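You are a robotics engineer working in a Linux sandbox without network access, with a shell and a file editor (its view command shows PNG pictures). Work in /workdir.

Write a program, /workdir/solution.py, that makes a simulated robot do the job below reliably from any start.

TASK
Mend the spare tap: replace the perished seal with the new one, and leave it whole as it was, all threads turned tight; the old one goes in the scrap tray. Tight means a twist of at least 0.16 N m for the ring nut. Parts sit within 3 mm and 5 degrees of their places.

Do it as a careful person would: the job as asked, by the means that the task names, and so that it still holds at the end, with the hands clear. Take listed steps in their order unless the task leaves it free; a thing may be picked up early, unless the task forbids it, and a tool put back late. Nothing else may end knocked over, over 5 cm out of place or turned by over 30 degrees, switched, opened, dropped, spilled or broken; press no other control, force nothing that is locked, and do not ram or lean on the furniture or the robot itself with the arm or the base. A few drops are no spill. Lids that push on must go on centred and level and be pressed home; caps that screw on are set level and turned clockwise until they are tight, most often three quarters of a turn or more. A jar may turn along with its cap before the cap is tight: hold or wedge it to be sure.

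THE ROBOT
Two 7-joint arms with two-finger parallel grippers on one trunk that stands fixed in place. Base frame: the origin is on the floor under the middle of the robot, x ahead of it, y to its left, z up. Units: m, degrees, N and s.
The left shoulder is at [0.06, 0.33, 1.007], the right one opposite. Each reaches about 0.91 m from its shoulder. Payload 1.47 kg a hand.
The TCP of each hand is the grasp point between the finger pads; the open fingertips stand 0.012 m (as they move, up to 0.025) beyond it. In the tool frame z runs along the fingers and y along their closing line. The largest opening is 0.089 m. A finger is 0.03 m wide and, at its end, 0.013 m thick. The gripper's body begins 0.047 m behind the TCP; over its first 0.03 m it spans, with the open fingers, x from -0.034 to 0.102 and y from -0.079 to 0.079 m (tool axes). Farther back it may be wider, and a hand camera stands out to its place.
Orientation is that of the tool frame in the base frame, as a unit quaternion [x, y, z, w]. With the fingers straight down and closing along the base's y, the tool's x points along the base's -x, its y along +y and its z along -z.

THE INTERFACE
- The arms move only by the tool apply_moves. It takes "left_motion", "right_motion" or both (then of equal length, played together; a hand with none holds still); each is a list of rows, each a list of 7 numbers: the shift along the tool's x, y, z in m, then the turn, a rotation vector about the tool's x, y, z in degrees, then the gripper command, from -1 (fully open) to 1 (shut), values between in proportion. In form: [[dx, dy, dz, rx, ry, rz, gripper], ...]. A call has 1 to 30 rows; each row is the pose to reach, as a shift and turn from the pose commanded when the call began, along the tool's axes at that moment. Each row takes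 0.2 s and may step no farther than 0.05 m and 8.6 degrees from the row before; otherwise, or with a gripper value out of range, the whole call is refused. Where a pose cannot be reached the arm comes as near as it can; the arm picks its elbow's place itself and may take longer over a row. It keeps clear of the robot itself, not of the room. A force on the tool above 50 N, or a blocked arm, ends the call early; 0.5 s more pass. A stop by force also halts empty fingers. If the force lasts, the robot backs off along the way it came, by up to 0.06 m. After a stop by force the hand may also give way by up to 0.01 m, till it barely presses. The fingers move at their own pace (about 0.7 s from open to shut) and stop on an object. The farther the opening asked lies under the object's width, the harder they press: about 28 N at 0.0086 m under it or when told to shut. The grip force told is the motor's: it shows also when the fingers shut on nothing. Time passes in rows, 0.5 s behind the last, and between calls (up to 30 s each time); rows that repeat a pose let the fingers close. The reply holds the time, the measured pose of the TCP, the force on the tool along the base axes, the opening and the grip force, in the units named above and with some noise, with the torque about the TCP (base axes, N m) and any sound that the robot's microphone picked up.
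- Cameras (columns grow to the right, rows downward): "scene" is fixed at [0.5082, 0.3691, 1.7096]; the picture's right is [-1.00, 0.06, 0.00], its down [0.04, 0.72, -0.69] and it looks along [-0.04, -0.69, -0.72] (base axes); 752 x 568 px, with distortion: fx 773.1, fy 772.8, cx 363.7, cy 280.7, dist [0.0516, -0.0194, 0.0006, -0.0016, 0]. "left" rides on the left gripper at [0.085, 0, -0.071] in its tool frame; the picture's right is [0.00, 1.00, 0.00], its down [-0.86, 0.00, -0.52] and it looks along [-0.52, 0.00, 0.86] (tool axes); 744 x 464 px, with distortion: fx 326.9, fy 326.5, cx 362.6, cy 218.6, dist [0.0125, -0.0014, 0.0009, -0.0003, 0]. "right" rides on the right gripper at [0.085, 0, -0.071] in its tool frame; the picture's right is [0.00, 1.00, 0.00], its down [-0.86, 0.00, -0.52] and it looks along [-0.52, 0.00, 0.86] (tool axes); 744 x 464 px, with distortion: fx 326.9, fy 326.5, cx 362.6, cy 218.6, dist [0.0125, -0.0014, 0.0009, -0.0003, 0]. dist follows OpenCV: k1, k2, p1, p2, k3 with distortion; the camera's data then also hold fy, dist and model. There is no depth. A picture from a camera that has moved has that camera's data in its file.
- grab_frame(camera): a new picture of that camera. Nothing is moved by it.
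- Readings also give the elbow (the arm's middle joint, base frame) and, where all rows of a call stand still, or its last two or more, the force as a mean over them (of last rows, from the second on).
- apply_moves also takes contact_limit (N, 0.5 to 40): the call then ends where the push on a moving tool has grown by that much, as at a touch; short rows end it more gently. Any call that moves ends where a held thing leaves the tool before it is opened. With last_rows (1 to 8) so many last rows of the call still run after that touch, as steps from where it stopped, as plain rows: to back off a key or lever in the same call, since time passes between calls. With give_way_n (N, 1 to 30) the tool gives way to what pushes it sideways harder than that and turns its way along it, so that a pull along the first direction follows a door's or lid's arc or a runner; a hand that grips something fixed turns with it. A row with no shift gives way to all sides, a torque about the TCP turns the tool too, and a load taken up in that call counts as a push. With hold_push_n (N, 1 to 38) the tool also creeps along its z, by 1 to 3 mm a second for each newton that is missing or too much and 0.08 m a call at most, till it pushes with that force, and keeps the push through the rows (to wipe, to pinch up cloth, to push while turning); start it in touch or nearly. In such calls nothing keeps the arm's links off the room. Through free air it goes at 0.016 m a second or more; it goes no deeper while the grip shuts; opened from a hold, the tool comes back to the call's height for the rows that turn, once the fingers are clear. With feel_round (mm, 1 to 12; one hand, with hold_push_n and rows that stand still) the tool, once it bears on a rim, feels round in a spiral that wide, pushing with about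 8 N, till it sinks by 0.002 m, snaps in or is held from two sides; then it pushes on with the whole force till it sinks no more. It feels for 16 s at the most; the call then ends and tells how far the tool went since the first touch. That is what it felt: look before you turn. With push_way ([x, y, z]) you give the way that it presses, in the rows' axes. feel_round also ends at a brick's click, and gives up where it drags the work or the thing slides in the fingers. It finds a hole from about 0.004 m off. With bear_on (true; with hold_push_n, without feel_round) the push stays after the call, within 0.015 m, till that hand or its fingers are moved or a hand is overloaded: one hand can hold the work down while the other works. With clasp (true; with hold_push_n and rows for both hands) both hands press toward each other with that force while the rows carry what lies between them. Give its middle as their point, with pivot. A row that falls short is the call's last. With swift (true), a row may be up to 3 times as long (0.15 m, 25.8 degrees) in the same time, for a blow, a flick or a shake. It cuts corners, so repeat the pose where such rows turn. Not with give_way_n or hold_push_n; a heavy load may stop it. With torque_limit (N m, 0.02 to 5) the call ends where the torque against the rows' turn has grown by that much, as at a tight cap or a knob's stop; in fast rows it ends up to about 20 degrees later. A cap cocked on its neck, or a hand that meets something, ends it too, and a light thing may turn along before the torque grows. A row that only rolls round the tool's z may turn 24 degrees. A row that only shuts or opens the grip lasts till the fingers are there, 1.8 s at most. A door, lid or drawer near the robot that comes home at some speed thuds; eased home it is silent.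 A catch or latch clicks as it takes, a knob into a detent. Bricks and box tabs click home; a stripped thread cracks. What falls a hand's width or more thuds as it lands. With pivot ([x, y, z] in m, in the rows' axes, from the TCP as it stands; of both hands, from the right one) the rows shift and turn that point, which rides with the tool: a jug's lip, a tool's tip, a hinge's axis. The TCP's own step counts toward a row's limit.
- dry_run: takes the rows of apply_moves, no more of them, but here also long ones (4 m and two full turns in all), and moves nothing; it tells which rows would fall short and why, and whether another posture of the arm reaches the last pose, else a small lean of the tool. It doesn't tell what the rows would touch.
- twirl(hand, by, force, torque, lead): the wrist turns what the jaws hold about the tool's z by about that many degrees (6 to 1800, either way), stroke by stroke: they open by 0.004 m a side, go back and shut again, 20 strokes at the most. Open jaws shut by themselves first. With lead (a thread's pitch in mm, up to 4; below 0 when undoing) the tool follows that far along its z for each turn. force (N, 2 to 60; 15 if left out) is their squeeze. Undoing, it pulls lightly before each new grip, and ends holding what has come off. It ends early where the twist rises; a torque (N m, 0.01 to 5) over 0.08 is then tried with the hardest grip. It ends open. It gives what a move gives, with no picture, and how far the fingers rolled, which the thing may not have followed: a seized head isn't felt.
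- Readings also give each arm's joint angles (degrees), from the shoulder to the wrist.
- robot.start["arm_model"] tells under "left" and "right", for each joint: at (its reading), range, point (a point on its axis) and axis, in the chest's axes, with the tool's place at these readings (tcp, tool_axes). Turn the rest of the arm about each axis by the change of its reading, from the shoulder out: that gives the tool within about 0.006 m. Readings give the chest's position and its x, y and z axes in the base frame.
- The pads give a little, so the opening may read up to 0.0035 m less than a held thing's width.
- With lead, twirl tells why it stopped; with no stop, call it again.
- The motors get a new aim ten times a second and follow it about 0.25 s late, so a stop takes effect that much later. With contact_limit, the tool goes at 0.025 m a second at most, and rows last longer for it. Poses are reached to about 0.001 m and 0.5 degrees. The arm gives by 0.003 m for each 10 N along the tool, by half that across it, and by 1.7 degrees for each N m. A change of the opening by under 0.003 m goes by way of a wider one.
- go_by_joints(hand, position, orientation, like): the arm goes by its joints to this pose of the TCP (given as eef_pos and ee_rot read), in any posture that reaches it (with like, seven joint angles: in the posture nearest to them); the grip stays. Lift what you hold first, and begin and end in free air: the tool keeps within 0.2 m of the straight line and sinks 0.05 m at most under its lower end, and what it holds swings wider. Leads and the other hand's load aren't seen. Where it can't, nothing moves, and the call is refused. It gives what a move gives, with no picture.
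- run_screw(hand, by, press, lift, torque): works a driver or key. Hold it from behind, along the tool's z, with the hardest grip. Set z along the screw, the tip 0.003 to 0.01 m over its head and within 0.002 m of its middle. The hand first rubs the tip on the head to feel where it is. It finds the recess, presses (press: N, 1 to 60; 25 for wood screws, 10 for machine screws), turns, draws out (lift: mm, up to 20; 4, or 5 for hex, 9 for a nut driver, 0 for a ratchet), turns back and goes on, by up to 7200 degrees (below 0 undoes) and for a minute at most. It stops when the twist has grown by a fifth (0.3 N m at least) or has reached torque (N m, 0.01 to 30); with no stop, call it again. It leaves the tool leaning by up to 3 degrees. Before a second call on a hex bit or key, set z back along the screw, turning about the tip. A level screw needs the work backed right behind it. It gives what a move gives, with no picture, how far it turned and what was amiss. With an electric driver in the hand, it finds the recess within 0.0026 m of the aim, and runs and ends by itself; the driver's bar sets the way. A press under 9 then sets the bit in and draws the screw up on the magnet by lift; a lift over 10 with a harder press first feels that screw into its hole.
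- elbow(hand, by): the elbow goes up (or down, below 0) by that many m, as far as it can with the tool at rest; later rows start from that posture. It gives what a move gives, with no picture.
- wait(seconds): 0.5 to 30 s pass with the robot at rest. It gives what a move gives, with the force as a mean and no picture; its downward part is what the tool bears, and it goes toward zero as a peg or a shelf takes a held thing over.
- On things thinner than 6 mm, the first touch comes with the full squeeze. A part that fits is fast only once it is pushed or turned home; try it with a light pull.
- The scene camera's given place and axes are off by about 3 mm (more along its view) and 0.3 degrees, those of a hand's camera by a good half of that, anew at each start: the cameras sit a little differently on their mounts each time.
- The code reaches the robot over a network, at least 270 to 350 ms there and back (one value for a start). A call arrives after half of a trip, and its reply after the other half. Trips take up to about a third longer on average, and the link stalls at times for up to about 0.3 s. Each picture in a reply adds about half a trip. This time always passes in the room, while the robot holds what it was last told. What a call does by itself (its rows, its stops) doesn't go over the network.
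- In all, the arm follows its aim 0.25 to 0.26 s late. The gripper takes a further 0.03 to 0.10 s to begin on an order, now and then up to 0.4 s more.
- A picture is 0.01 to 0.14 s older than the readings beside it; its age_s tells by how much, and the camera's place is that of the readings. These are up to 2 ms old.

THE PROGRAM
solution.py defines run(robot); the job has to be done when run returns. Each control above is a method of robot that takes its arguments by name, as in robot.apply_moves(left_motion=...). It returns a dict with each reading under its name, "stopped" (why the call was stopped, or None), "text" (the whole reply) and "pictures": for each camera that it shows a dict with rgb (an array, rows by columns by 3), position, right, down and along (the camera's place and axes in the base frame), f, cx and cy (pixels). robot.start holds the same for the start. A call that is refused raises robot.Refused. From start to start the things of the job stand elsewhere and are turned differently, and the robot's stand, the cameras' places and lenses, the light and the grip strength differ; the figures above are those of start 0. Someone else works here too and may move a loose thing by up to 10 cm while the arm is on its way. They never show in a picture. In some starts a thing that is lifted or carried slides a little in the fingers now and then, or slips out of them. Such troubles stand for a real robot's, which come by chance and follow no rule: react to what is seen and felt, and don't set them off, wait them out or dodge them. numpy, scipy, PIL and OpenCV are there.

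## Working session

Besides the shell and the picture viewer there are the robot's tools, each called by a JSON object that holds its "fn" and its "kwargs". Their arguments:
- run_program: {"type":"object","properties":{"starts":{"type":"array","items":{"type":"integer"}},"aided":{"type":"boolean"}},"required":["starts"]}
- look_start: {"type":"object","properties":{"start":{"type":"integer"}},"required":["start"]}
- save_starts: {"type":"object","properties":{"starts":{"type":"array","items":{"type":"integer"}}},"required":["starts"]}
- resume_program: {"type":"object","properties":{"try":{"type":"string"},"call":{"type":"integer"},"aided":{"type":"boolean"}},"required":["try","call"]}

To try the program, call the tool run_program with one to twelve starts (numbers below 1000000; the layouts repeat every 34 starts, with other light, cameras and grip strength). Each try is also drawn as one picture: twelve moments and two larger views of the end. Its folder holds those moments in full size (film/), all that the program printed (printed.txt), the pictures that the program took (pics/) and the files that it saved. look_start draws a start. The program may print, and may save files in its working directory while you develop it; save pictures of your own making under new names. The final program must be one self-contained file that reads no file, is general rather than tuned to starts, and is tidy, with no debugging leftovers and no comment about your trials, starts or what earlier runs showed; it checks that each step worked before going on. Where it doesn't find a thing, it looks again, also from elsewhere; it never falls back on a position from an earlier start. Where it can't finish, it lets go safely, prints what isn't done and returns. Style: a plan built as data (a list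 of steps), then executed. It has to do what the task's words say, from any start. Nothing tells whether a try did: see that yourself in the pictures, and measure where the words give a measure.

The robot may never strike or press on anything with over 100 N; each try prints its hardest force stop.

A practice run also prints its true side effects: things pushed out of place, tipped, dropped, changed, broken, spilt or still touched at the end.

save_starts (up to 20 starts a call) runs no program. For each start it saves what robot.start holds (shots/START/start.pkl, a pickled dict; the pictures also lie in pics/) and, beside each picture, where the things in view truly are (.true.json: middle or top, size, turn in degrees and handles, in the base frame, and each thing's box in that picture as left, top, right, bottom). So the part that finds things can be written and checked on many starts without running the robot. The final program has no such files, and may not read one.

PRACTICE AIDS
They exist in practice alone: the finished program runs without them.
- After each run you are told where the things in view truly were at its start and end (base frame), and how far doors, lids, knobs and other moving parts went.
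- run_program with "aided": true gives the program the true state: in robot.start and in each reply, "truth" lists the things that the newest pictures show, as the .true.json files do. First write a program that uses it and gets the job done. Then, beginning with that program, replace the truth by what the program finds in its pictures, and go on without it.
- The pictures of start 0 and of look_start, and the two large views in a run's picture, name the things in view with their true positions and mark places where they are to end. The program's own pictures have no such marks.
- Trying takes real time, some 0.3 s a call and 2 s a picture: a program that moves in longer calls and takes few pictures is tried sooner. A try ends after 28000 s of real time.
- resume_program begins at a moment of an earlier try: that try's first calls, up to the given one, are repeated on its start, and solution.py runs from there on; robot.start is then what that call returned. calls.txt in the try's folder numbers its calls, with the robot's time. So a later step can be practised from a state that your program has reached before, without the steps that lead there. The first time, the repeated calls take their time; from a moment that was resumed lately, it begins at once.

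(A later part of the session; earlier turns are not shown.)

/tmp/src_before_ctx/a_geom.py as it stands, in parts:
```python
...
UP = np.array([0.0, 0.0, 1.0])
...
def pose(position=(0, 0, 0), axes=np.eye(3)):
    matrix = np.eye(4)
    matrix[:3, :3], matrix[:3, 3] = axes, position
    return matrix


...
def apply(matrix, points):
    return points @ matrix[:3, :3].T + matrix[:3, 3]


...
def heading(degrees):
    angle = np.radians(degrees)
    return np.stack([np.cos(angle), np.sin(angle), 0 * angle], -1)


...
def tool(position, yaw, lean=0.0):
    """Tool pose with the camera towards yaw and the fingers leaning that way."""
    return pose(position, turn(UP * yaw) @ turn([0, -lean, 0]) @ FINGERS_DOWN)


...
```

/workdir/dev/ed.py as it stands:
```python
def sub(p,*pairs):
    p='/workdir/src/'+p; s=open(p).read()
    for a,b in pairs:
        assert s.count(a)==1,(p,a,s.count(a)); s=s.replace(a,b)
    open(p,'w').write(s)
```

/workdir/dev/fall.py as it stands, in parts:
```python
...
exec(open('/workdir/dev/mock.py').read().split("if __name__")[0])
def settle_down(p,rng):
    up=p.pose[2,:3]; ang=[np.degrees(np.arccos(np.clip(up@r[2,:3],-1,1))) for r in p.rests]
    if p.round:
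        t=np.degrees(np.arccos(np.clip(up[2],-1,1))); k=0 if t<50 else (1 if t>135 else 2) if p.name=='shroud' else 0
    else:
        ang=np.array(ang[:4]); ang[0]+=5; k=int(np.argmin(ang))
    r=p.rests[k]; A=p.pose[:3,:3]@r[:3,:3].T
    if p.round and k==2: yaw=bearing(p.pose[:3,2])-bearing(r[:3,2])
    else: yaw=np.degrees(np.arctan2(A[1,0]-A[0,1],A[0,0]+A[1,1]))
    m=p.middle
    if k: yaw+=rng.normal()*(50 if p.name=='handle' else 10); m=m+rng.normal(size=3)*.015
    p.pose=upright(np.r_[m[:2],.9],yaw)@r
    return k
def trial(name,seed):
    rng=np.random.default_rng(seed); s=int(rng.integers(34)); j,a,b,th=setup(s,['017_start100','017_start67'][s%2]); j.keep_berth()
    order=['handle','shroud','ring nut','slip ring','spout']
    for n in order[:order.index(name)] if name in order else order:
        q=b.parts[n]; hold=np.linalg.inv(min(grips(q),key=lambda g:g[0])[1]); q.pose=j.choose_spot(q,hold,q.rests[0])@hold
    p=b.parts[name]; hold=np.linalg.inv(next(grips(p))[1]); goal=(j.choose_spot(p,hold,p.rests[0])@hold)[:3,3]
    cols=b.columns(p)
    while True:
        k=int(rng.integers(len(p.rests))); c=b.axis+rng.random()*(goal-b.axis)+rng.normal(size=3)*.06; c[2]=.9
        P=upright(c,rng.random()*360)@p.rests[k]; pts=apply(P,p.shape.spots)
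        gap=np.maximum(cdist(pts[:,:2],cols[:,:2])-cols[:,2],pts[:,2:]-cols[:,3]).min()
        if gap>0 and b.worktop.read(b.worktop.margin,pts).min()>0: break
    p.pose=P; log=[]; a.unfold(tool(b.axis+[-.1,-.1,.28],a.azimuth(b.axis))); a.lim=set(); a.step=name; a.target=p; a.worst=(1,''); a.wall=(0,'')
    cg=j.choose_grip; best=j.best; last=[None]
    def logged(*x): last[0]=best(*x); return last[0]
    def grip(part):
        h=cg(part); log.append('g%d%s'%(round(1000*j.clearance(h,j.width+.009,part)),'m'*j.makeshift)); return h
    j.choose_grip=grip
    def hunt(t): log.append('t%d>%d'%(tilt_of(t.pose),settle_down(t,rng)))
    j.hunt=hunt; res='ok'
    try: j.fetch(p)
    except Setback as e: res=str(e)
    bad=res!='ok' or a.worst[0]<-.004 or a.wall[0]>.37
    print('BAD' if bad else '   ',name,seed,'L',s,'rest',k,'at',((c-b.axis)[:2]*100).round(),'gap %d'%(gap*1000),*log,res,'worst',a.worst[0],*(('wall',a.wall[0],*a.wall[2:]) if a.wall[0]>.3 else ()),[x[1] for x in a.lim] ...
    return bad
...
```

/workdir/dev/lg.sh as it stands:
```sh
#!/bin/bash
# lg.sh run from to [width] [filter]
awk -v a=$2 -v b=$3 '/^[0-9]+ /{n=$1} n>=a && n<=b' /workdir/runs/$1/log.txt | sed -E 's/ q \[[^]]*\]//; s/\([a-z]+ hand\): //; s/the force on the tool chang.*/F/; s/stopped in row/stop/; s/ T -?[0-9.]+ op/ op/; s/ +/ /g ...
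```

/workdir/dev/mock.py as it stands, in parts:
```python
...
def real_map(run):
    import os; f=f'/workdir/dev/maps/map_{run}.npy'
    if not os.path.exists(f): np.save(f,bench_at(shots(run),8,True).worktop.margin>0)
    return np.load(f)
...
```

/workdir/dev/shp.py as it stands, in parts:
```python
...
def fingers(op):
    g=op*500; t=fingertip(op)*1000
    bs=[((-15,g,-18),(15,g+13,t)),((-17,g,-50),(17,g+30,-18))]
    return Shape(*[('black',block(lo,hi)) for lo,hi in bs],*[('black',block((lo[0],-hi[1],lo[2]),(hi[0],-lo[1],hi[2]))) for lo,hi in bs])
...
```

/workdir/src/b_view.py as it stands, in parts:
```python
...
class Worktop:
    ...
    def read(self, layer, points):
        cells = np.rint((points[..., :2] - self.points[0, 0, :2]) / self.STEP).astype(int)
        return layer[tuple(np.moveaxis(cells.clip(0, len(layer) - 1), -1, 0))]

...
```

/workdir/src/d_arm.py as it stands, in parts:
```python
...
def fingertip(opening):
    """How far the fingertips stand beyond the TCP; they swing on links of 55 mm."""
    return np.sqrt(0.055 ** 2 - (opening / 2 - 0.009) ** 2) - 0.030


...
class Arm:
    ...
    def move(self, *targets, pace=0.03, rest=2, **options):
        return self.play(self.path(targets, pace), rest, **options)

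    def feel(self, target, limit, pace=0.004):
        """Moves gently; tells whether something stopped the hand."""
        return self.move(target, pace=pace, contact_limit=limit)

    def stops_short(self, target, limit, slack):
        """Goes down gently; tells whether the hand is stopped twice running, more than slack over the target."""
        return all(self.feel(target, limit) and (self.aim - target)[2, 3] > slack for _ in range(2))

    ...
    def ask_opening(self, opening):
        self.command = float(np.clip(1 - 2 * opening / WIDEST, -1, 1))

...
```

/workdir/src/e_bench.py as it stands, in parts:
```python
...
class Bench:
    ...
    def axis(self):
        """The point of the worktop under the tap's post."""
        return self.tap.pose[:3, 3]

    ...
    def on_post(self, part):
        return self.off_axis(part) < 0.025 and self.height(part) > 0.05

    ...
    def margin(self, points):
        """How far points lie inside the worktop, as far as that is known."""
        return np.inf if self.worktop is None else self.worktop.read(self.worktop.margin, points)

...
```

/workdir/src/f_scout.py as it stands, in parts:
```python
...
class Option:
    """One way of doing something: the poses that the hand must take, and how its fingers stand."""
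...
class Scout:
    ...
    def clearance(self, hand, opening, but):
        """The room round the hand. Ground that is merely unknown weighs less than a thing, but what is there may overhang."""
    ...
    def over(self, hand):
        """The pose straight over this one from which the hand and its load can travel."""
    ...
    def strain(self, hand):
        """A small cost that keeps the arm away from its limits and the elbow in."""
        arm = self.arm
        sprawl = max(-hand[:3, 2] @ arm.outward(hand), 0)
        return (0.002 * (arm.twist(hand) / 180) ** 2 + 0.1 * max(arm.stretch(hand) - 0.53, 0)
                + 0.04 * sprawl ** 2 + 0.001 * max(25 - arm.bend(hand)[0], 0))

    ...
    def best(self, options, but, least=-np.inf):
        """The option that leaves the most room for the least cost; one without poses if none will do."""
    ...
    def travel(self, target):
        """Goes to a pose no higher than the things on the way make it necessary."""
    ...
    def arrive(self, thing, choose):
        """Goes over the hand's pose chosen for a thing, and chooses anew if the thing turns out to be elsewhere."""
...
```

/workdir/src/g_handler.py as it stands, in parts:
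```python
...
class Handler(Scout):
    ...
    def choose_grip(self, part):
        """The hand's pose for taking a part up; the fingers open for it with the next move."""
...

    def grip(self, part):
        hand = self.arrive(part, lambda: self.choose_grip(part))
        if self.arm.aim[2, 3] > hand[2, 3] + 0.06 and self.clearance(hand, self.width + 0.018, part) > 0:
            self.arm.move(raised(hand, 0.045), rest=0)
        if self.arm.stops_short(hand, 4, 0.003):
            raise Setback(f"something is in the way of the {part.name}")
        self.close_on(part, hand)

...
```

```bash
cd /workdir; dev/lg.sh 043_start251 84 135 150; echo; dev/lg.sh 043_start237 120 160 150 | grep -E "sight| c "
```

```text
84 1 [0.4903 -0.1098 1.0527] y-140 l0 F [-2. 0.4 0.1] op 0.0457
85 17 [0.4902 -0.1102 1.0542] y-165 l0 F [0.3 0.6 0.8] op 0.0457
86 5 c [0.4902 -0.1102 1.0542] y-165 l0 F [-0.7 0.4 -1.1] op 0.0457 stop 3 F
87 1 [0.4911 -0.1106 1.0542] y-165 l0 F [-0.2 0.2 -0.2] op 0.0576
88 17 [0.4899 -0.1102 1.0545] y-140 l0 F [0.2 0.1 0.2] op 0.0576
89 3 [0.4902 -0.1091 1.0532] y-140 l0 F [-0.3 -0.1 0.1] op 0.0576
90 1 [0.4905 -0.1094 1.0534] y-141 l0 F [0.2 0. 0.] op 0.0456
91 17 [0.4903 -0.1097 1.0545] y-165 l0 F [0.4 0.2 -0.7] op 0.0456
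92 5 c [0.4903 -0.11 1.0635] y-165 l0 F [-0.1 -0.2 -0.4] op 0.0456
93 16 c [0.491 -0.1096 1.0924] y-165 l0 F [-0.1 0.4 -1.1] op 0.0001 stop 12 F
94 6 c [0.4904 -0.1105 1.1025] y-165 l0 F [-0.1 0.3 0.1] op 0.0001
!! Setback (undo the ring nut): the ring nut slipped out of the fingers
STEP undo the ring nut 1
95 1 [0.4904 -0.1105 1.1024] y-165 l0 F [0.1 0.2 -0.2] op 0.0606
96 4 [0.4913 -0.1099 1.1225] y-165 l0 F [-0. -0.3 0.1] op 0.0606
97 p13 sight ring nut [0.4891 -0.1088 1.0774] t0 y-23.9 [0.01 0.2 1. 0.07] err [-0.9 1.2 49.4] T0
98 20 [0.4856 -0.1042 1.1234] y36 l0 F [-0.5 0.8 0.2] op 0.0606
99 15 [0.4838 -0.1001 1.1366] y-60 l0 F [-0.2 -0.1 -0.] op 0.0606
100 p14
101 21 [0.495 -0.1188 1.1373] y105 l0 F [-0.9 0. -0.2] op 0.0606
102 5 [0.4967 -0.1208 1.1384] y120 l0 F [-0.1 0.1 0.] op 0.0606
103 p15 sight ring nut [0.4899 -0.1101 1.0282] t0 y0.0 [0.68 0.99 0.97 1.07] err [-0.1 -0.1 0.2] T0
104 21 [0.491 -0.1116 1.0987] y-44 l0 F [0.5 0.5 0.4] op 0.0644
105 5 [0.4899 -0.111 1.0987] y-60 l0 F [0.1 -0. -0.] op 0.0644
106 p16 sight ring nut [0.4896 -0.1099 1.028] t0 y0.0 [0.77 1. 0.89 1.17] err [-0.4 0.1 -0.] T0
107 4 [0.4894 -0.1099 1.0994] y-60 l0 F [0.3 0.2 0.2] op 0.0644
108 14 c [0.4882 -0.1103 1.0544] y-60 l0 F [0.4 0.2 -0.2] op 0.0644
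109 1 [0.4896 -0.1095 1.0545] y-60 l0 F [1.5 1.6 0.9] op 0.0455
110 5 c [0.4895 -0.1099 1.0546] y-60 l0 F [1. 1.2 1.2] op 0.0455 stop 3 F
111 1 [0.4895 -0.1104 1.0546] y-60 l0 F [0.1 0.3 -0.] op 0.0584
112 6 [0.4898 -0.1094 1.0548] y-141 l0 F [0.2 0.2 -0.1] op 0.0584
113 3 [0.4907 -0.11 1.055] y-141 l0 F [-0.2 -0. 0.] op 0.0584
114 1 [0.4906 -0.1099 1.0551] y-141 l0 F [0.2 -0. 0.] op 0.0447
115 13 [0.4902 -0.1096 1.0549] y-121 l0 F [-0.1 0.6 3.] op 0.0447
116 16 [0.4903 -0.1097 1.0557] y-164 l0 F [2.8 -0.3 -0.3] op 0.0447
117 5 c [0.49 -0.1093 1.0641] y-165 l0 F [-0.3 0.2 -0.7] op 0.0447
118 16 c [0.4902 -0.1097 1.1025] y-165 l0 F [0.2 -0.4 -0.8] op 0.0447
119 p17 sight ring nut [0.4895 -0.1094 1.0756] t0 y-23.8 [0.76 0.99 0.97 1.16] err [0.6 0.6 0.6] T0
 hold ring nut [-0.2 0.5 -0.3] [0. -0. -0.] False
120 23 [0.4349 -0.221 1.0173] y38 l0 F [-0.4 0.5 -0.1] op 0.0447
121 5 [0.4293 -0.231 1.0055] y22 l0 F [-0.1 -0.2 -0.7] op 0.0447
122 4 [0.4291 -0.2317 0.9438] y22 l0 F [-0.4 0.1 -0.3] op 0.0447
123 9 c [0.4287 -0.2316 0.9332] y22 l0 F [0.4 -0.2 -0.9] op 0.0447 stop 5 F
124 6 c [0.4287 -0.2329 0.9334] y22 l0 F [0. 0.6 -0.3] op 0.0447 stop 2 F
!! Setback (undo the ring nut): the ring nut touches down too early
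STEP undo the ring nut 2
125 26 c [0.4287 -0.2318 1.0039] y22 l0 F [0. -0.2 -0.8] op 0.0447
126 p18 sight ring nut [0.4296 -0.2313 0.9716] t0 y163.1 [0.62 0.89 1. 0.98] err [0.5 -0.3 0.6] T0
 hold ring nut [0.2 -0.1 5.2] [0. 0. -0.] False
127 3 [0.4287 -0.2309 1.0098] y22 l0 F [0.2 0.2 -0.6] op 0.0447
128 17 [0.4284 -0.2293 1.01] y-85 l0 F [-0.1 -0.1 -0.4] op 0.0447
129 3 [0.4288 -0.2301 0.9487] y-85 l0 F [0.5 -0.9 0.8] op 0.0447
130 9 c [0.4289 -0.2284 0.9331] y-85 l0 F [0.3 0.2 -0.3] op 0.0447 stop 6 F
131 1 [0.4289 -0.2285 0.9331] y-85 l0 F [0.1 0.1 0.1] op 0.0598
132 6 [0.427 -0.2288 1.0038] y-85 l0 F [-0.6 -0.2 0.1] op 0.0598
133 p19 sight ring nut [0.4286 -0.2293 0.9003] t0 y56.0 [0.8 1. 1. 1.2] err [-0.4 -0.3 0.3] T0
STEP take the slip ring off 0
134 22 [0.4926 -0.1116 1.0982] y60 l0 F [0.3 -0.1 0.] op 0.0663
135 p20 post [0.1 0.1] [0.54 0.95 0.78] err [0.2 -0.4]

123 p27 sight handle None
127 p29 sight handle [0.6291 -0.0719 0.9179] t90 y93.1 [0.53 0.95 0.97 0.91] err [0.8 0.9 -1.5] T90
129 p30 sight handle [0.629 -0.0731 0.918] t90 y94.0 [0.52 1. 1. 0.92] err [0.1 -0.6 -1.4] T90
131 30 c [0.6031 -0.0341 1.0324] y102 l5 F [-0.2 0.5 -0.3] op 0.0135 stop 20 F
132 28 c [0.6036 -0.0341 1.0319] y102 l5 F [-0.4 -0.5 0.4] op 0.0135 stop 2 F
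135 p31 sight handle [0.629 -0.0726 0.918] t90 y94.2 [0.56 0.99 1. 0.96] err [0. -0.2 -1.4] T90
138 p32 sight handle [0.6288 -0.0747 0.9179] t90 y93.7 [0.48 0.97 1. 0.87] err [0.2 -2.1 -1.5] T90
140 30 c [0.6031 -0.0359 1.0334] y-78 l5 F [-0.5 -0.1 0.4] op 0.0136 stop 19 F
141 29 c [0.6029 -0.0359 1.0334] y-78 l5 F [1.6 1.4 0.6] op 0.0136 stop 3 F
144 p33 sight handle [0.6287 -0.0721 0.918] t90 y93.5 [0.49 0.97 1. 0.88] err [0.1 0.5 -1.4] T90
147 p34 sight handle [0.6289 -0.073 0.9179] t90 y94.0 [0.52 1. 1. 0.92] err [0.1 -0.5 -1.5] T90
149 30 c [0.6035 -0.0337 1.0315] y102 l5 F [4.1 1.5 0.6] op 0.0129 heard: snap stop 20 F
150 28 c [0.6031 -0.0339 1.0318] y102 l5 F [3.7 2.9 1.] op 0.0129 stop 3 F
153 p35 sight handle [0.6288 -0.0734 0.9181] t90 y94.0 [0.49 1. 1. 0.89] err [-0. -0.9 -1.3] T90
156 p36 sight handle [0.6285 -0.0717 0.9179] t90 y94.1 [0.5 0.97 1. 0.89] err [-0.3 0.7 -1.4] T90
158 30 c [0.6038 -0.0321 1.0304] y-78 l5 F [3.4 1.9 0.3] op 0.0136 heard: snap stop 20 F
159 28 c [0.6038 -0.0323 1.0308] y-78 l5 F [1.4 1.4 0.6] op 0.0143 stop 3 F
```

```bash
cd /workdir; python3 - <<'E'
exec(open('/workdir/dev/ed.py').read())
sub('g_handler.py',('''    def grip(self, part):
        hand = self.arrive(part, lambda: self.choose_grip(part))
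''','''    def coax(self, part):
        """Whether a part that lies too close to something could be pushed into the open with shut fingers."""
        bench, spots, options = self.bench, apply(part.pose, part.shape.spots), []
        for way in heading(np.arange(0, 360, 30)):
            gaps = [np.maximum(*bench.gaps(spots + way * by, part)).min() for by in (0, 0.015, 0.04, 0.07)]
            room = min(bench.gaps(spots + way * 0.07, part)[0].min(), bench.margin(spots + way * 0.07).min() - 0.02)
            if min(gaps) > min(gaps[0], 0.004) - 0.002 and room > 0.01:
                along, across = np.array([way, np.cross(way, UP)]) @ (spots - part.middle).T
                start = part.middle + way * (along[abs(across) < 0.02].min() - 0.025)
                for yaw, lean in product(range(0, 360, 30), (0, 25)):
                    tips = np.r_[start[:2], bench.axis[2] + 0.003 + 0.015 * np.sin(np.radians(lean))]
                    hand = tool(tips, yaw, lean) @ pose(UP * -fingertip(0))
                    cost = self.strain(hand) + lean * 1e-4 + 0.3 * max(0.07 - room, 0)
                    options.append(Option(cost, [pose(way * by) @ hand for by in (0, 0.04, 0.08)], 0, 0))
        hands = self.best(options, part, 0.002).hands
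        if hands:
            self.arm.ask_opening(0)
            self.travel(self.over(hands[0]))
            if not self.arm.stops_short(hands[0], 4, 0.003):
                self.arm.feel(hands[-1], 6)
                part.pose = pose((self.arm.aim - hands[0])[:3, 3] * [0.85, 0.85, 0]) @ part.pose
            self.arm.move(self.over(self.arm.aim))
            self.arm.ask_opening(self.width + 0.014)
            self.hunt(part)
        return bool(hands)

    def grip(self, part):
        hand = self.arrive(part, lambda: self.choose_grip(part))
        cramped = self.clearance(hand, self.width + 0.009, part) < 0.002 * (len(self.failures) - 2)
        if cramped and not self.bench.on_post(part) and self.coax(part):
            hand = self.arrive(part, lambda: self.choose_grip(part))
'''))
sub('../dev/fall.py',("    j.hunt=hunt;","    cx=j.coax\n    def coax(t):\n        j.hunt=lambda t:None; r=cx(t); j.hunt=hunt; log.append('COAX%d'%r); return r\n    j.coax=coax\n    j.hunt=hunt;"),
("        if gap>0 and","        if 0<gap<float(os.environ.get('GAP',1)) and"),('def settle_down','import os\ndef settle_down'))
E
export OMP_NUM_THREADS=1 OPENBLAS_NUM_THREADS=1 GAP=0.006; (timeout 200 python3 dev/fall.py spout 0 5 > /tmp/fA.txt 2>&1;  timeout 100 python3 dev/fall.py shroud 0 10 >> /tmp/fA.txt 2>&1 ) &  timeout 200 python3 dev/fall.py handle 0 10 > /tmp/fB.txt 2>&1; timeout 100 python3 dev/fall.py "slip ring" 0 8 >> /tmp/fB.txt 2>&1; wait; cat /tmp/fA.txt /tmp/fB.txt | cut -c1-200
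```

```text
    spout 0 L 28 rest 2 at [13. -8.] gap 5 g23m t17>0 g14 ok worst 0.004 
BAD spout 1 L 16 rest 0 at [4. 7.] gap 2 g-7m COAX0 g21 ok worst -0.009 
    spout 2 L 28 rest 2 at [  9. -10.] gap 5 g8m t25>0 g12 ok worst 0.006 
BAD spout 3 L 27 rest 2 at [5. 5.] gap 1 g-14m COAX0 t38>0 g14 ok worst -0.017 wall 0.336 j7 l6 held 
    spout 4 L 24 rest 1 at [ 8. 11.] gap 1 g1m g15 ok worst -0.0 
bad 2
    shroud 0 L 28 rest 2 at [  5. -22.] gap 3 g6m g11 ok worst 0.006 wall 0.346 j7 l6  
    shroud 1 L 16 rest 2 at [  8. -16.] gap 0 g1m t11>0 g16 ok worst 0.002 wall 0.329 j7 l0 held 
    shroud 2 L 28 rest 2 at [ 8. -7.] gap 0 g7m t23>0 g11 ok worst 0.009 
    shroud 3 L 27 rest 0 at [-5. -7.] gap 5 g2 ok worst 0.002 
    shroud 4 L 24 rest 2 at [3. 8.] gap 1 g6m t26>0 g9 ok worst 0.007 
    handle 0 L 28 rest 2 at [  4. -25.] gap 5 g17m t27>0 g13 ok worst -0.0 wall 0.341 j7 l0  
BAD handle 1 L 16 rest 1 at [-6.  2.] gap 0 g-8m COAX0 t86>1 g19m t27>0 g17 ok worst -0.008 wall 0.331 j7 l0  
    handle 2 L 28 rest 3 at [  8. -16.] gap 5 g15m t71>0 g14 ok worst 0.015 wall 0.322 j7 l19  
    handle 3 L 27 rest 3 at [ -4. -10.] gap 5 g0m t71>0 g13 ok worst 0.001 wall 0.322 j7 l20  
    handle 4 L 24 rest 0 at [19. -1.] gap 2 g8 ok worst 0.019 
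    handle 5 L 22 rest 3 at [  1. -13.] gap 1 g19m t99>2 g17m t37>0 g15 ok worst 0.016 wall 0.333 j7 l0  
    handle 6 L 15 rest 3 at [ 10. -10.] gap 1 g3m t115>2 g16m t39>0 g19 ok worst 0.003 wall 0.318 j7 l16  
    handle 7 L 32 rest 4 at [ -6. -11.] gap 1 g6 ok worst 0.006 
BAD handle 8 L 24 rest 3 at [  4. -10.] gap 4 g8m t95>2 g11m t91>2 g14m t91>2 g14m t91>2 g7m t45>0 the handle will not stand upright worst 0.014 
    handle 9 L 14 rest 2 at [ 7. -6.] gap 1 g5m t86>2 g13m t37>0 g9 ok worst 0.003 
bad 2
    slip ring 0 L 28 rest 0 at [ -2. -20.] gap 2 g-3 ok worst -0.004 
    slip ring 1 L 16 rest 0 at [-4. -8.] gap 5 g-4 ok worst -0.002 
    slip ring 2 L 28 rest 1 at [-3. -6.] gap 2 g-4m t33>0 g19 ok worst -0.004 wall 0.315 j7 l0  
    slip ring 3 L 27 rest 0 at [ 12. -24.] gap 0 g15 ok worst 0.013 
    slip ring 4 L 24 rest 1 at [  9. -12.] gap 0 g0m t39>0 g8 ok worst 0.001 
```

```bash
cd /workdir; ls; wc -l src/*.py; cat build.sh; cat src/g_handler.py
```

```text
build.sh
dev
pics
runs
shots
solution.py
src
start0
tab.py
  117 src/a_geom.py
  180 src/b_view.py
  175 src/bb_shape.py
  151 src/c_parts.py
  294 src/d_arm.py
  195 src/e_bench.py
  157 src/f_scout.py
  351 src/g_handler.py
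  204 src/h_job.py
 1824 total
#!/bin/bash
# usage: build.sh [extra files...]
cd /workdir && cat src/*.py "$@" > solution.py && python3 -c "import ast;ast.parse(open('solution.py').read())" && wc -l solution.py


# ---------------------------------------------------------------- handling the parts

class Handler(Scout):
    """Takes parts up and puts them down, by sight and by touch."""

    def __init__(self, robot):
        super().__init__(robot)
        self.first_hold = None      # the part's pose in the tool frame when it was gripped
        self.makeshift = False      # whether the grip is only good for standing the part up again
        self.berth = None           # the pose on the worktop that is kept for the spout

    def hand_for(self, where):
        """The hand's pose that has the held part at that pose."""
        return where @ np.linalg.inv(self.hold)

    @staticmethod
    def landing(part, hold, width, lean=63):
        """The best pose on a level floor in which a hand that may lean so far can leave a part, and how unsteady it is."""
        goal = hold[:3, :3] @ part.rests[0][2, :3]
        ups = np.r_[[goal], unit(grid(-UP, 2.0, 0.2).reshape(-1, 3))]
        if part.round:      # let go halfway between standing and lying, it would topple right over
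            halfway = (ups @ goal > -0.05) & (ups @ goal < 0.77)
            ups[halfway] = unit(unit(ups - np.outer(ups @ goal, goal)) - 0.05 * goal)[halfway]
        hand = np.r_[hand_points(width), hand_points(width + 0.014)]
        room = (hand @ ups.T).min(0) - (apply(hold, part.shape.spots) @ ups.T).min(0)
        tilts = np.degrees(np.arccos(np.clip(ups @ goal, -1, 1)))
        if not part.round:      # a lever that points upwards pulls the part to its feet; failing that, it goes on its side
            tilts -= 30 * (ups - goal) @ hold[:3, 0]
            sides = np.array([hold[:3, :3] @ rest[2, :3] for rest in part.rests[1:3]])
            tilts = np.where(tilts < 45, tilts, 60 + cdist(ups, sides).min(1) * 60)
        awkward = 10 * abs(ups[:, 1]) + 5 * ups[:, 2] + 1e3 * (ups[:, 2] > -heading(lean)[0])
        index = np.argmin(tilts + awkward + 1e5 * np.maximum(-0.002 - room, 0))
        return lying(part.shape, -ups[index] @ hold[:3, :3])[0], tilts[index]

    def choose_grip(self, part):
        """The hand's pose for taking a part up; the fingers open for it with the next move."""
        def sunk(hand, width):
            return self.bench.axis[2] - apply(hand, hand_points(width))[:, 2].min()

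        def options(cost, width, hands):
            if sunk(hands[0], width) < 0:
                for play, extra in (0.018, 0), (0.009, 0.006):
                    yield Option(cost + 0.2 * self.strain(hands[0]) + extra, hands, width, play)

        def proper():
            places = [part.pose] + ([] if part.round else [self.bench.seat(part)])
            for cost, grip in grips(part):
                yield from options(cost, part.width, [place @ grip for place in places])

        def makeshift():
            for width, grip in pinches(part):
                hand = part.pose @ grip
                if hand[2, 2] < -0.5 and self.arm.reaches(hand) and sunk(hand, width) < 0.006:
                    rise = max(sunk(hand, width) + 0.001, 0)
                    doubt = self.landing(part, np.linalg.inv(raised(hand, rise)) @ part.pose, width)[1]
                    yield from options(3e-4 * doubt + rise, width, [raised(hand, rise)])

        chosen, self.makeshift = self.best([] if part.tipped else proper(), part), False
        if chosen.room < -0.002 and not self.bench.seated(part):
            other = self.best(makeshift(), part)
            if other.room > chosen.room + 0.002:
                chosen, self.makeshift = other, True
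        if not chosen.hands:
            raise Setback(f"the {part.name} is out of reach")
        self.width = chosen.width
        self.arm.ask_opening(chosen.width + chosen.play)
        return chosen.hands[0]

    def choose_spot(self, part, hold, rest, unsteady=False):
        """The hand's pose that leaves a part so held on bare worktop, well apart from everything else."""
        bench, spout = self.bench, self.bench.parts["spout"]
        kept_free = [] if part is spout else [spout.columns(bench.seat(spout)), spout.columns(self.berth)]
        inside_tray = [np.r_[bench.tray.middle[:2], min(TRAY_HALF), 0]]
        columns, bulk = np.concatenate([bench.columns(part), inside_tray, *kept_free]), np.array(part.bulk)

        def space(points):
            beside = cdist(points[:, :2], columns[:, :2]) - columns[:, 2]
            return np.minimum(beside.min(1), bench.margin(points) - 0.015)

        def options(indices):
            for index, yaw in product(indices, np.arange(0, 360, 30) + 13 * len(self.failures)):
                stand = upright(spots[index], yaw) @ rest
                hands = [stand @ grip]
                if not part.round and tilt_of(rest) < 40:
                    hands.append(upright(spots[index], bearing(stand[:3, 0])) @ part.rests[0] @ next_grip)
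                if all(map(self.arm.reaches, hands)) and self.arm.stretch(raised(hands[0], 0.15)) < 0.635:
                    room = (space(apply(stand, bulk[:, [0, 1, 3]])) - bulk[:, 2]).min()
                    if room > 0.012:
                        cost = costs[index] + 0.2 * max(roomy - room, 0) + 0.5 * self.strain(hands[0])
                        yield Option(cost, hands, part.width, 0.018)

        grip, next_grip = np.linalg.inv(hold), next(grips(part))[1]
        roomy = 0.11 if unsteady else 0.055
        spots = grid(bench.axis, 0.36, 0.015).reshape(-1, 3)
        spots = spots[(space(spots) > 0.025) & (bench.worktop.read(bench.worktop.brink, spots) > 0.09 * unsteady)]
        far = np.linalg.norm((spots - self.arm.shoulder)[:, :2], axis=1) - 0.58
        exposed = (0.26 if part.snaps else 0.16) - bench.worktop.read(bench.worktop.brink, spots)
        costs = (0.05 * np.linalg.norm(spots - bench.axis, axis=1)
                 + 0.1 * np.maximum([far, exposed, 0.12 - bench.margin(spots)], 0).sum(0))
        likely = np.argsort(costs + 0.2 * np.maximum(roomy + 0.025 - space(spots), 0))
        for start in range(0, len(likely), 300):
            for hand in self.best(options(likely[start:start + 300]), part, 0.002).hands:
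                return hand
        raise Setback(f"there is no room for the {part.name}")

    def keep_berth(self):
        """Keeps a place free for the spout, which needs the most room and comes off late."""
        spout = self.bench.parts["spout"]
        hold = np.linalg.inv(next(grips(spout))[1])
        self.berth = self.choose_spot(spout, hold, spout.rests[0]) @ hold

    def choose_drop(self, part):
        """The hand's pose that leaves the held ring in the tray, dipped if the hand would meet the rim."""
        middle, options = self.bench.tray.pose[:3, 3] + UP * TRAY_FLOOR, []
        for yaw, dip in product(range(0, 360, 15), range(0, 50, 10)):
            across = self.hand_for(upright(0, yaw))[:3, 1]
            stand = pose(middle + UP * part.width / 2 * np.sin(np.radians(dip)), turn(-across * dip) @ turn(UP * yaw))
            options.append(Option(dip * 1e-4 + self.strain(self.hand_for(stand)), [self.hand_for(stand)], self.width))
        chosen = self.best(options, part)
        if not chosen.hands:
            raise Setback("the scrap tray is out of reach")
        return chosen.hands[0]

    # ------------------------------------------------------------ gripping and letting go

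    @property
    def gripping(self):
        return max(self.width - 0.007, 0.001) < self.arm.opening < self.width + 0.004

    def close_on(self, part, hand):
        """Shuts the fingers, which centre the part between them."""
        self.arm.set_opening(0)
        if not self.gripping:
            raise Setback(f"the fingers missed the {part.name}")
        self.held, self.hold = part, np.linalg.inv(self.arm.measured) @ part.pose
        self.hold[1, 3] = (np.linalg.inv(hand) @ part.pose)[1, 3]
        self.first_hold = self.hold

    def coax(self, part):
        """Whether a part that lies too close to something could be pushed into the open with shut fingers."""
        bench, spots, options = self.bench, apply(part.pose, part.shape.spots), []
        for way in heading(np.arange(0, 360, 30)):
            gaps = [np.maximum(*bench.gaps(spots + way * by, part)).min() for by in (0, 0.015, 0.04, 0.07)]
            room = min(bench.gaps(spots + way * 0.07, part)[0].min(), bench.margin(spots + way * 0.07).min() - 0.02)
            if min(gaps) > min(gaps[0], 0.004) - 0.002 and room > 0.01:
                along, across = np.array([way, np.cross(way, UP)]) @ (spots - part.middle).T
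                start = part.middle + way * (along[abs(across) < 0.02].min() - 0.025)
                for yaw, lean in product(range(0, 360, 30), (0, 25)):
                    tips = np.r_[start[:2], bench.axis[2] + 0.003 + 0.015 * np.sin(np.radians(lean))]
                    hand = tool(tips, yaw, lean) @ pose(UP * -fingertip(0))
                    cost = self.strain(hand) + lean * 1e-4 + 0.3 * max(0.07 - room, 0)
                    options.append(Option(cost, [pose(way * by) @ hand for by in (0, 0.04, 0.08)], 0, 0))
        hands = self.best(options, part, 0.002).hands
        if hands:
            self.arm.ask_opening(0)
            self.travel(self.over(hands[0]))
            if not self.arm.stops_short(hands[0], 4, 0.003):
                self.arm.feel(hands[-1], 6)
                part.pose = pose((self.arm.aim - hands[0])[:3, 3] * [0.85, 0.85, 0]) @ part.pose
            self.arm.move(self.over(self.arm.aim))
            self.arm.ask_opening(self.width + 0.014)
            self.hunt(part)
        return bool(hands)

    def grip(self, part):
        hand = self.arrive(part, lambda: self.choose_grip(part))
        cramped = self.clearance(hand, self.width + 0.009, part) < 0.002 * (len(self.failures) - 2)
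        if cramped and not self.bench.on_post(part) and self.coax(part):
            hand = self.arrive(part, lambda: self.choose_grip(part))
        if self.arm.aim[2, 3] > hand[2, 3] + 0.06 and self.clearance(hand, self.width + 0.018, part) > 0:
            self.arm.move(raised(hand, 0.045), rest=0)
        if self.arm.stops_short(hand, 4, 0.003):
            raise Setback(f"something is in the way of the {part.name}")
        self.close_on(part, hand)

    def check_hold(self):
        self.held.pose = self.arm.measured @ self.hold
        if not self.gripping:
            raise Setback(f"the {self.held.name} slipped out of the fingers")

    def measure_hold(self):
        """Sees how the part lies in the fingers; gives the picture."""
        self.check_hold()
        view = self.look()
        if self.bench.in_fingers(view, self.held, view.hand @ self.first_hold):
            self.hold = np.linalg.inv(view.hand) @ self.held.pose
        pads = UP * (fingertip(self.width) - 0.005)
        slide = self.hold @ np.linalg.inv(self.first_hold)
        self.makeshift |= np.linalg.norm(apply(slide, pads) - pads) > 0.007 or np.linalg.norm(six_of(slide)[3:]) > 20
        note_hold(self, view)
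        return view

    def release(self):
        part, self.held = self.held, None
        part.pose = self.arm.measured @ self.hold
        self.arm.set_opening(self.width + 0.014)
        if self.makeshift:
            self.arm.move(self.arm.aim @ pose(UP * -0.035), pace=0.015)
        self.arm.move(self.over(self.arm.aim), pace=0.02)

    def set_down(self, hand):
        """Lowers the held part from over that pose of the hand until it touches, and lets go."""
        self.arm.move(raised(hand, 0.018), pace=0.02, rest=0)
        early = self.arm.stops_short(raised(hand, -0.008), 2.5, 0.0135)
        self.check_hold()
        if early and len(self.failures) < 3:
            raise Setback(f"the {self.held.name} touches down too early")
        self.release()

    def put_aside(self, part):
        for lean in 63, 50, 30:
            rest, doubt = self.landing(part, self.hold, self.width, lean)
            with suppress(Setback):
                hand = self.choose_spot(part, self.hold, rest, unsteady=doubt > 10)
                break
        else:
            raise Setback(f"there is no room for the {part.name}")
        self.travel(self.over(hand))
        self.set_down(hand)
        if doubt > 10:
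            self.hunt(part)
        else:
            self.locate(part)

    # ------------------------------------------------------------ along the post

    def held_fast(self, pull):
        """Whether the gripped part resists a pull."""
        return self.arm.feel(raised(self.arm.aim, 0.008), pull)

    def centre_by_touch(self):
        """Brings the held part's bore midway between the places where it touches the post."""
        for way in heading(swing_and_yaw(self.arm.aim)[1] + np.array([0, 90])):
            start, touches = self.arm.aim, []
            for side in 1, -1:
                self.arm.feel(pose(way * side * 0.006) @ start, 1.5, 0.001)
                touches.append((self.arm.measured - start)[:3, 3] @ way)
            note("   touches", np.multiply(touches, 1000))
            self.arm.move(pose(way * np.mean(touches)) @ start)

    def lift(self, part):
        if not self.bench.on_post(part):
            self.arm.move(self.over(self.arm.aim), pace=0.015)
            return
        for _ in range(3):
            if not self.arm.slide(self.over(self.arm.aim), 30 if part.snaps else 5):
                return
            self.check_hold()
            self.arm.feel(raised(self.arm.aim, -0.003), 3, 0.001)
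            self.centre_by_touch()
        raise Setback(f"the {part.name} catches on the post")

    def line_up(self, part, height):
        """Brings the held part over the post, by a picture that shows both; gives the hand's pose at that height."""
        def hand_at(yaw):
            return self.hand_for(upright(self.bench.axis + UP * height, yaw))

        yaws = range(0, 360, 15) if part.round else [part.yaw]
        chosen = self.best([Option(self.strain(hand_at(yaw)), [hand_at(yaw)], self.width) for yaw in yaws], part)
        if not chosen.hands:
            self.makeshift = True
            raise Setback(f"the {part.name} cannot be put on in this grip")
        yaw, top = bearing((chosen.hands[0] @ self.hold)[:3, 0]), self.over(chosen.hands[0])
        beside = [self.over(pose(heading(swing_and_yaw(top)[1] + side) * 0.055) @ top) for side in (90, -90)]
        self.travel(min(beside, key=lambda hand: (not self.arm.reaches(hand), self.arm.stretch(hand))))
        self.bench.sight_post(self.measure_hold(), part)
        if self.makeshift:
            raise Setback(f"the {part.name} has shifted in the fingers")
        self.arm.move(self.over(hand_at(yaw)), pace=0.02)
        return hand_at(yaw)

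    def thread_on(self, part, height):
        """Lowers the held part over the post to that height; where it catches, the hand feels for the way."""
        hand = self.line_up(part, height)
        note_aim(self, hand)
        for _ in range(4):
            self.arm.feel(raised(hand, -0.004), 3, 0.002)
            short = (self.arm.measured - hand)[2, 3]
            if short < 0.0032:
                break
            self.arm.feel_round(8 if part.snaps else 4)
            hand = raised(self.arm.aim, (hand - self.arm.aim)[2, 3])
            if (self.arm.aim - hand)[2, 3] > short - 0.0015:
                break
        note_aim(self, hand)
        self.check_hold()
        if self.bench.height(part) > height + 0.0032:
            raise Setback(f"the {part.name} catches on the post")

    def press_home(self, part):
        """Pushes, and harder if no snap is heard; the arm's give makes some 2 N of each millimetre."""
        for depth in 0.004, 0.009:
            start = self.arm.aim
            self.arm.move(raised(start, -depth), pace=0.002)
            self.arm.move(raised(start, -0.001), pace=0.002, rest=1)
            if self.arm.snapped:
                return
        raise Setback(f"the {part.name} does not snap on")

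    # ------------------------------------------------------------ the thread

    def rewind(self, nut, end, height):
        """Lets go of the nut, rolls the wrist to one end of its range and grips again with the fingertips so high."""
        self.held = None
        self.arm.set_opening(nut.width + 0.012)
        self.arm.roll(end * self.arm.ROLL_LIMIT - self.arm.wrist_roll)
        nut.pose = upright(self.bench.axis + UP * self.bench.height(nut))
        hand = tool(self.bench.axis + UP * (height + fingertip(nut.width)), swing_and_yaw(self.arm.aim)[1])
        self.arm.move(hand)
        self.close_on(nut, hand)

    def unscrew(self, nut):
        for stroke in range(12):
            if not self.held_fast(6):
                nut.proud = THREAD_LENGTH
                return
            self.rewind(nut, 1, self.bench.height(nut) + nut.bite)
            if stroke == 0:
                self.arm.roll(-20, pace=2)
            degrees = -self.arm.ROLL_LIMIT - self.arm.wrist_roll
            self.arm.roll(degrees, degrees / 360 * THREAD_PITCH)
            nut.pose = raised(nut.pose, -degrees / 360 * THREAD_PITCH)
        raise Setback("the ring nut does not come free")

    def snug(self):
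        """Turns on by small steps; tells whether the twist rises well beyond what tight means."""
        twists = []
        while len(twists) < 20 and self.arm.wrist_roll < self.arm.ROLL_LIMIT + 2:
            self.arm.roll(2)
            twists.append(self.arm.reading("torque")[2])
            if len(twists) > 1 and not 0.06 < np.mean(twists[-2:]) < 1.5 * TIGHT:
                return np.mean(twists[-2:]) > TIGHT
        return len(twists) > 10 and np.mean(twists[-6:]) > 1.2 * TIGHT

    def screw_on(self, nut):
        """One stroke, slow near the thread's end; tells whether the nut has come tight."""
        self.rewind(nut, -1, nut.seat + 0.0045)
        nut.proud = 0.0
        for _ in range(8):
            start = self.arm.wrist_roll
            if start > self.arm.ROLL_LIMIT - 25:
                break
            pace = 23 if self.bench.height(nut) > nut.seat + 0.0035 else 6.2
            degrees = min(self.arm.ROLL_LIMIT - start, 27.5 * pace)
            stopped = self.arm.roll(degrees, pace=pace, hold_push_n=3, torque_limit=0.1)
            nut.pose = raised(nut.pose, (start - self.arm.wrist_roll) / 360 * THREAD_PITCH)
            if stopped and self.snug():
                return True
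        return False
```

```bash
cd /workdir; cat src/h_job.py
```

```text
# ---------------------------------------------------------------- the job

class Job(Handler):
    """The steps of the repair. Each checks its own result, and can be begun again after a setback."""

    # ahead of the tap, to its left and over it (m); the hand's twist and lean (degrees)
    VIEWPOINTS = [(-0.05, -0.19, 0.28, 0, 28), (-0.05, 0, 0.28, 0, 28), (-0.03, 0.14, 0.28, 0, 28),
                  (-0.03, 0, 0.24, -90, 0), (-0.03, 0, 0.24, 90, 0), (-0.03, 0, 0.24, 160, 0)]

    def find_tap(self):
        """Roughly where the tap's stand is; if the first pictures do not show it, both hands look round."""
        views = [View(picture) for picture in self.arm.robot.start["pictures"].values()]
        for twist in 90, 0, -90, None:
            stand = find_stand(views)
            if stand is not None or twist is None:
                break
            for arm in self.arms:
                arm.move(tool(arm.aim[:3, 3], arm.azimuth(arm.aim[:3, 3]) + twist, 20), rest=3)
                views.append(arm.look())
        if stand is None:
            raise Setback("the tap is nowhere to be seen")
        return stand

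    def survey(self):
        """Takes the nearer arm for the work, and with its camera takes stock of the bench."""
        stand, bench = self.find_tap(), self.bench
        arm, idle = sorted(self.arms, key=lambda arm: np.linalg.norm(arm.shoulder - stand))
        rests = [idle.shoulder + heading(idle.azimuth(idle.aim[:3, 3]) - idle.hand_sign * by) * 0.28 for by in range(0, 120, 5)]
        rest = next((each for each in rests if np.linalg.norm((each - stand)[:2]) > 0.47), rests[-1])
        idle.move(tool(np.r_[rest[:2], idle.aim[2, 3]], idle.azimuth(rest) + idle.twist(idle.aim)), pace=0.04, rest=0)
        self.arm, views, azimuth = arm, [], arm.azimuth(stand)
        arm.unfold(tool(arm.shoulder * [1, 1, 0] + heading(azimuth) * 0.40 + UP * (stand[2] + 0.33), azimuth, 12))
        for ahead, left, height, twist, lean in self.VIEWPOINTS:
            position = stand + heading(azimuth) * ahead + heading(azimuth + 90) * left + UP * height
            target = arm.drawn_in(tool(position, arm.azimuth(position) + twist + 20 * self.wary * (twist < 100), lean))
            arm.glide(target, pace=0.04, rest=3)
            views.append(arm.look())
        arm.mount, level = calibrate(views, stand)
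        bench.take_stock(views, np.r_[stand[:2], level])
        bench.worktop.complete(bench.columns(), arm.shoulder)
        for thing in bench.tray, bench.parts["new seal"]:
            if thing.pose is None:
                self.hunt(thing)
                bench.worktop.complete(bench.columns(), arm.shoulder)
        self.keep_berth()

    def pick(self, part):
        """Gets a part into the fingers and clear of everything, from wherever it is."""
        if self.held is not part:
            self.grip(part)
            if part.name == "ring nut" and self.bench.on_post(part):
                self.unscrew(part)
            self.lift(part)
        self.measure_hold()

    def fetch(self, part):
        """Picks a part up in a proper grip, standing it up first if need be."""
        for _ in range(5):
            self.pick(part)
            if not self.makeshift:
                return
            self.put_aside(part)
        raise Setback(f"the {part.name} will not stand upright")

    def take_off(self, part):
        self.pick(part)
        self.put_aside(part)
        if part.tipped:
            raise Setback(f"the {part.name} is not standing up")

    def scrap(self, part):
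        tray = self.bench.tray
        if self.held is None and self.bench.in_tray(part):
            self.face(tray.middle, part, leans=(10, 25, 40))
            self.locate(tray)
        else:
            self.fetch(part)
            self.set_down(self.arrive(tray, lambda: self.choose_drop(part)))
            part.pose = upright(np.r_[part.middle[:2], self.bench.axis[2] + TRAY_FLOOR])
        self.locate(part)
        if not self.bench.in_tray(part):
            raise Setback(f"the {part.name} is not in the tray")

    def put_on(self, part):
        """The new seal is let go below the thread and slides the last bit, as the palm would meet the spindle."""
        self.fetch(part)
        self.arm.snapped = False
        self.thread_on(part, POST_TOP - 0.0295 if part.name == "new seal" else part.seat + part.proud)
        if part.snaps:
            self.press_home(part)
        self.release()
        part.pose = self.bench.seat(part)
        if not (self.inspect(part) and self.bench.seated(part)):
            raise Setback(f"the {part.name} is not seen down on its seat")

    def tighten(self, nut):
        if self.held or not self.bench.seated(nut):
            self.put_on(nut)
        self.grip(nut)
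        tight = any(self.screw_on(nut) for _ in range(12))
        self.release()
        nut.pose = self.bench.seat(nut)
        self.inspect(nut)
        if self.bench.height(nut) > nut.seat + 0.0045:
            self.take_off(nut)
            raise Setback("the ring nut does not run down its thread")
        if not tight:
            raise Setback("the ring nut does not come tight")

    def straighten(self, part):
        """Swings the spout or the handle back to where it pointed, should it have turned."""
        for _ in range(3):
            views = self.look_twice(part.middle, part)
            if not (views and self.bench.sight_heading(views, part)):
                raise Setback(f"the {part.name} is hard to make out")
            off = wrap(bearing(part.pose[:3, 0]) - part.yaw)
            note("   heading off", off)
            if abs(off) < 2.5:
                return
            self.grip(part)
            offs = np.linspace(off, 0, int(abs(off) / 4) + 2)[1:]
            self.arm.move(*(self.hand_for(self.bench.seat(part) @ upright(0, each)) for each in offs), contact_limit=12)
            self.release()
        raise Setback(f"the {part.name} does not stay straight")

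    def stand_back(self):
        azimuth = self.arm.azimuth(self.bench.axis)
        self.travel(tool(self.arm.shoulder * [1, 1, 0] + heading(azimuth) * 0.33 + UP * (self.bench.axis[2] + 0.32), azimuth))

    def recover(self, part=None):
        """Gets the hand clear, with its part if that is still in the fingers and comes along; else finds the part."""
        if self.bench.worktop is None:
            return
        self.makeshift |= len(self.failures) % 3 == 0      # time for a fresh grip
        if self.held and not self.gripping:
            self.held.pose, self.held = self.arm.measured @ self.hold, None
        if self.held is None:
            self.arm.set_opening(self.width + 0.014)
            self.arm.move(self.arm.drawn_in(self.over(self.arm.aim)), pace=0.02)
        elif self.arm.slide(self.arm.drawn_in(self.over(self.arm.aim)), 10):
            self.release()
        if part and self.held is None:
            self.locate(part)

    def give_up(self):
        """Puts down what the hand holds and takes the hand away."""
        if self.held and len(self.failures) < 3:
            self.put_aside(self.held)
        if self.held:
            self.arm.feel(raised(self.arm.aim, -0.01 - self.bench.height(self.held)), 2.5)
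            self.release()
        if self.bench.worktop is not None:
            self.stand_back()


PLAN = [
    ("look the bench over", Job.survey),
    ("take the handle off", Job.take_off, "handle"),
    ("take the shroud off", Job.take_off, "shroud"),
    ("undo the ring nut", Job.take_off, "ring nut"),
    ("take the slip ring off", Job.take_off, "slip ring"),
    ("take the spout off", Job.take_off, "spout"),
    ("put the old seal in the scrap tray", Job.scrap, "old seal"),
    ("fit the new seal", Job.put_on, "new seal"),
    ("put the spout back", Job.put_on, "spout"),
    ("put the slip ring back", Job.put_on, "slip ring"),
    ("put the ring nut back", Job.put_on, "ring nut"),
    ("turn the ring nut tight", Job.tighten, "ring nut"),
    ("see that the spout points as before", Job.straighten, "spout"),
    ("put the shroud back", Job.put_on, "shroud"),
    ("put the handle back", Job.put_on, "handle"),
    ("see that the handle points as before", Job.straighten, "handle"),
    ("see that the old seal is still in the tray", Job.scrap, "old seal"),
    ("take the hand away", Job.stand_back),
]
GOES = 10


def carry_out(robot, job, words, step, *names):
    """Whether a step got done, at the first go or a later one."""
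    job.failures, parts = [], [job.bench.parts[name] for name in names]
    while len(job.failures) < GOES:
        note("STEP", words, len(job.failures))
        try:
            if job.wary or step is Job.give_up:
                job.recover(*parts)
            step(job, *parts)
            return True
        except (Setback, robot.Refused) as trouble:
            print(f"Setback ({words}): {trouble}")
            job.failures += [job.choice] * (5 if isinstance(trouble, Loss) else 1)
    return False


def run(robot):
    job = Job(robot)
    for index, step in enumerate(PLAN):
        if not carry_out(robot, job, *step):
            carry_out(robot, job, "let go safely", Job.give_up)
            print("Not done:", "; ".join(words for words, *_ in PLAN[index:]))
            return
    print("The tap is mended.")
```

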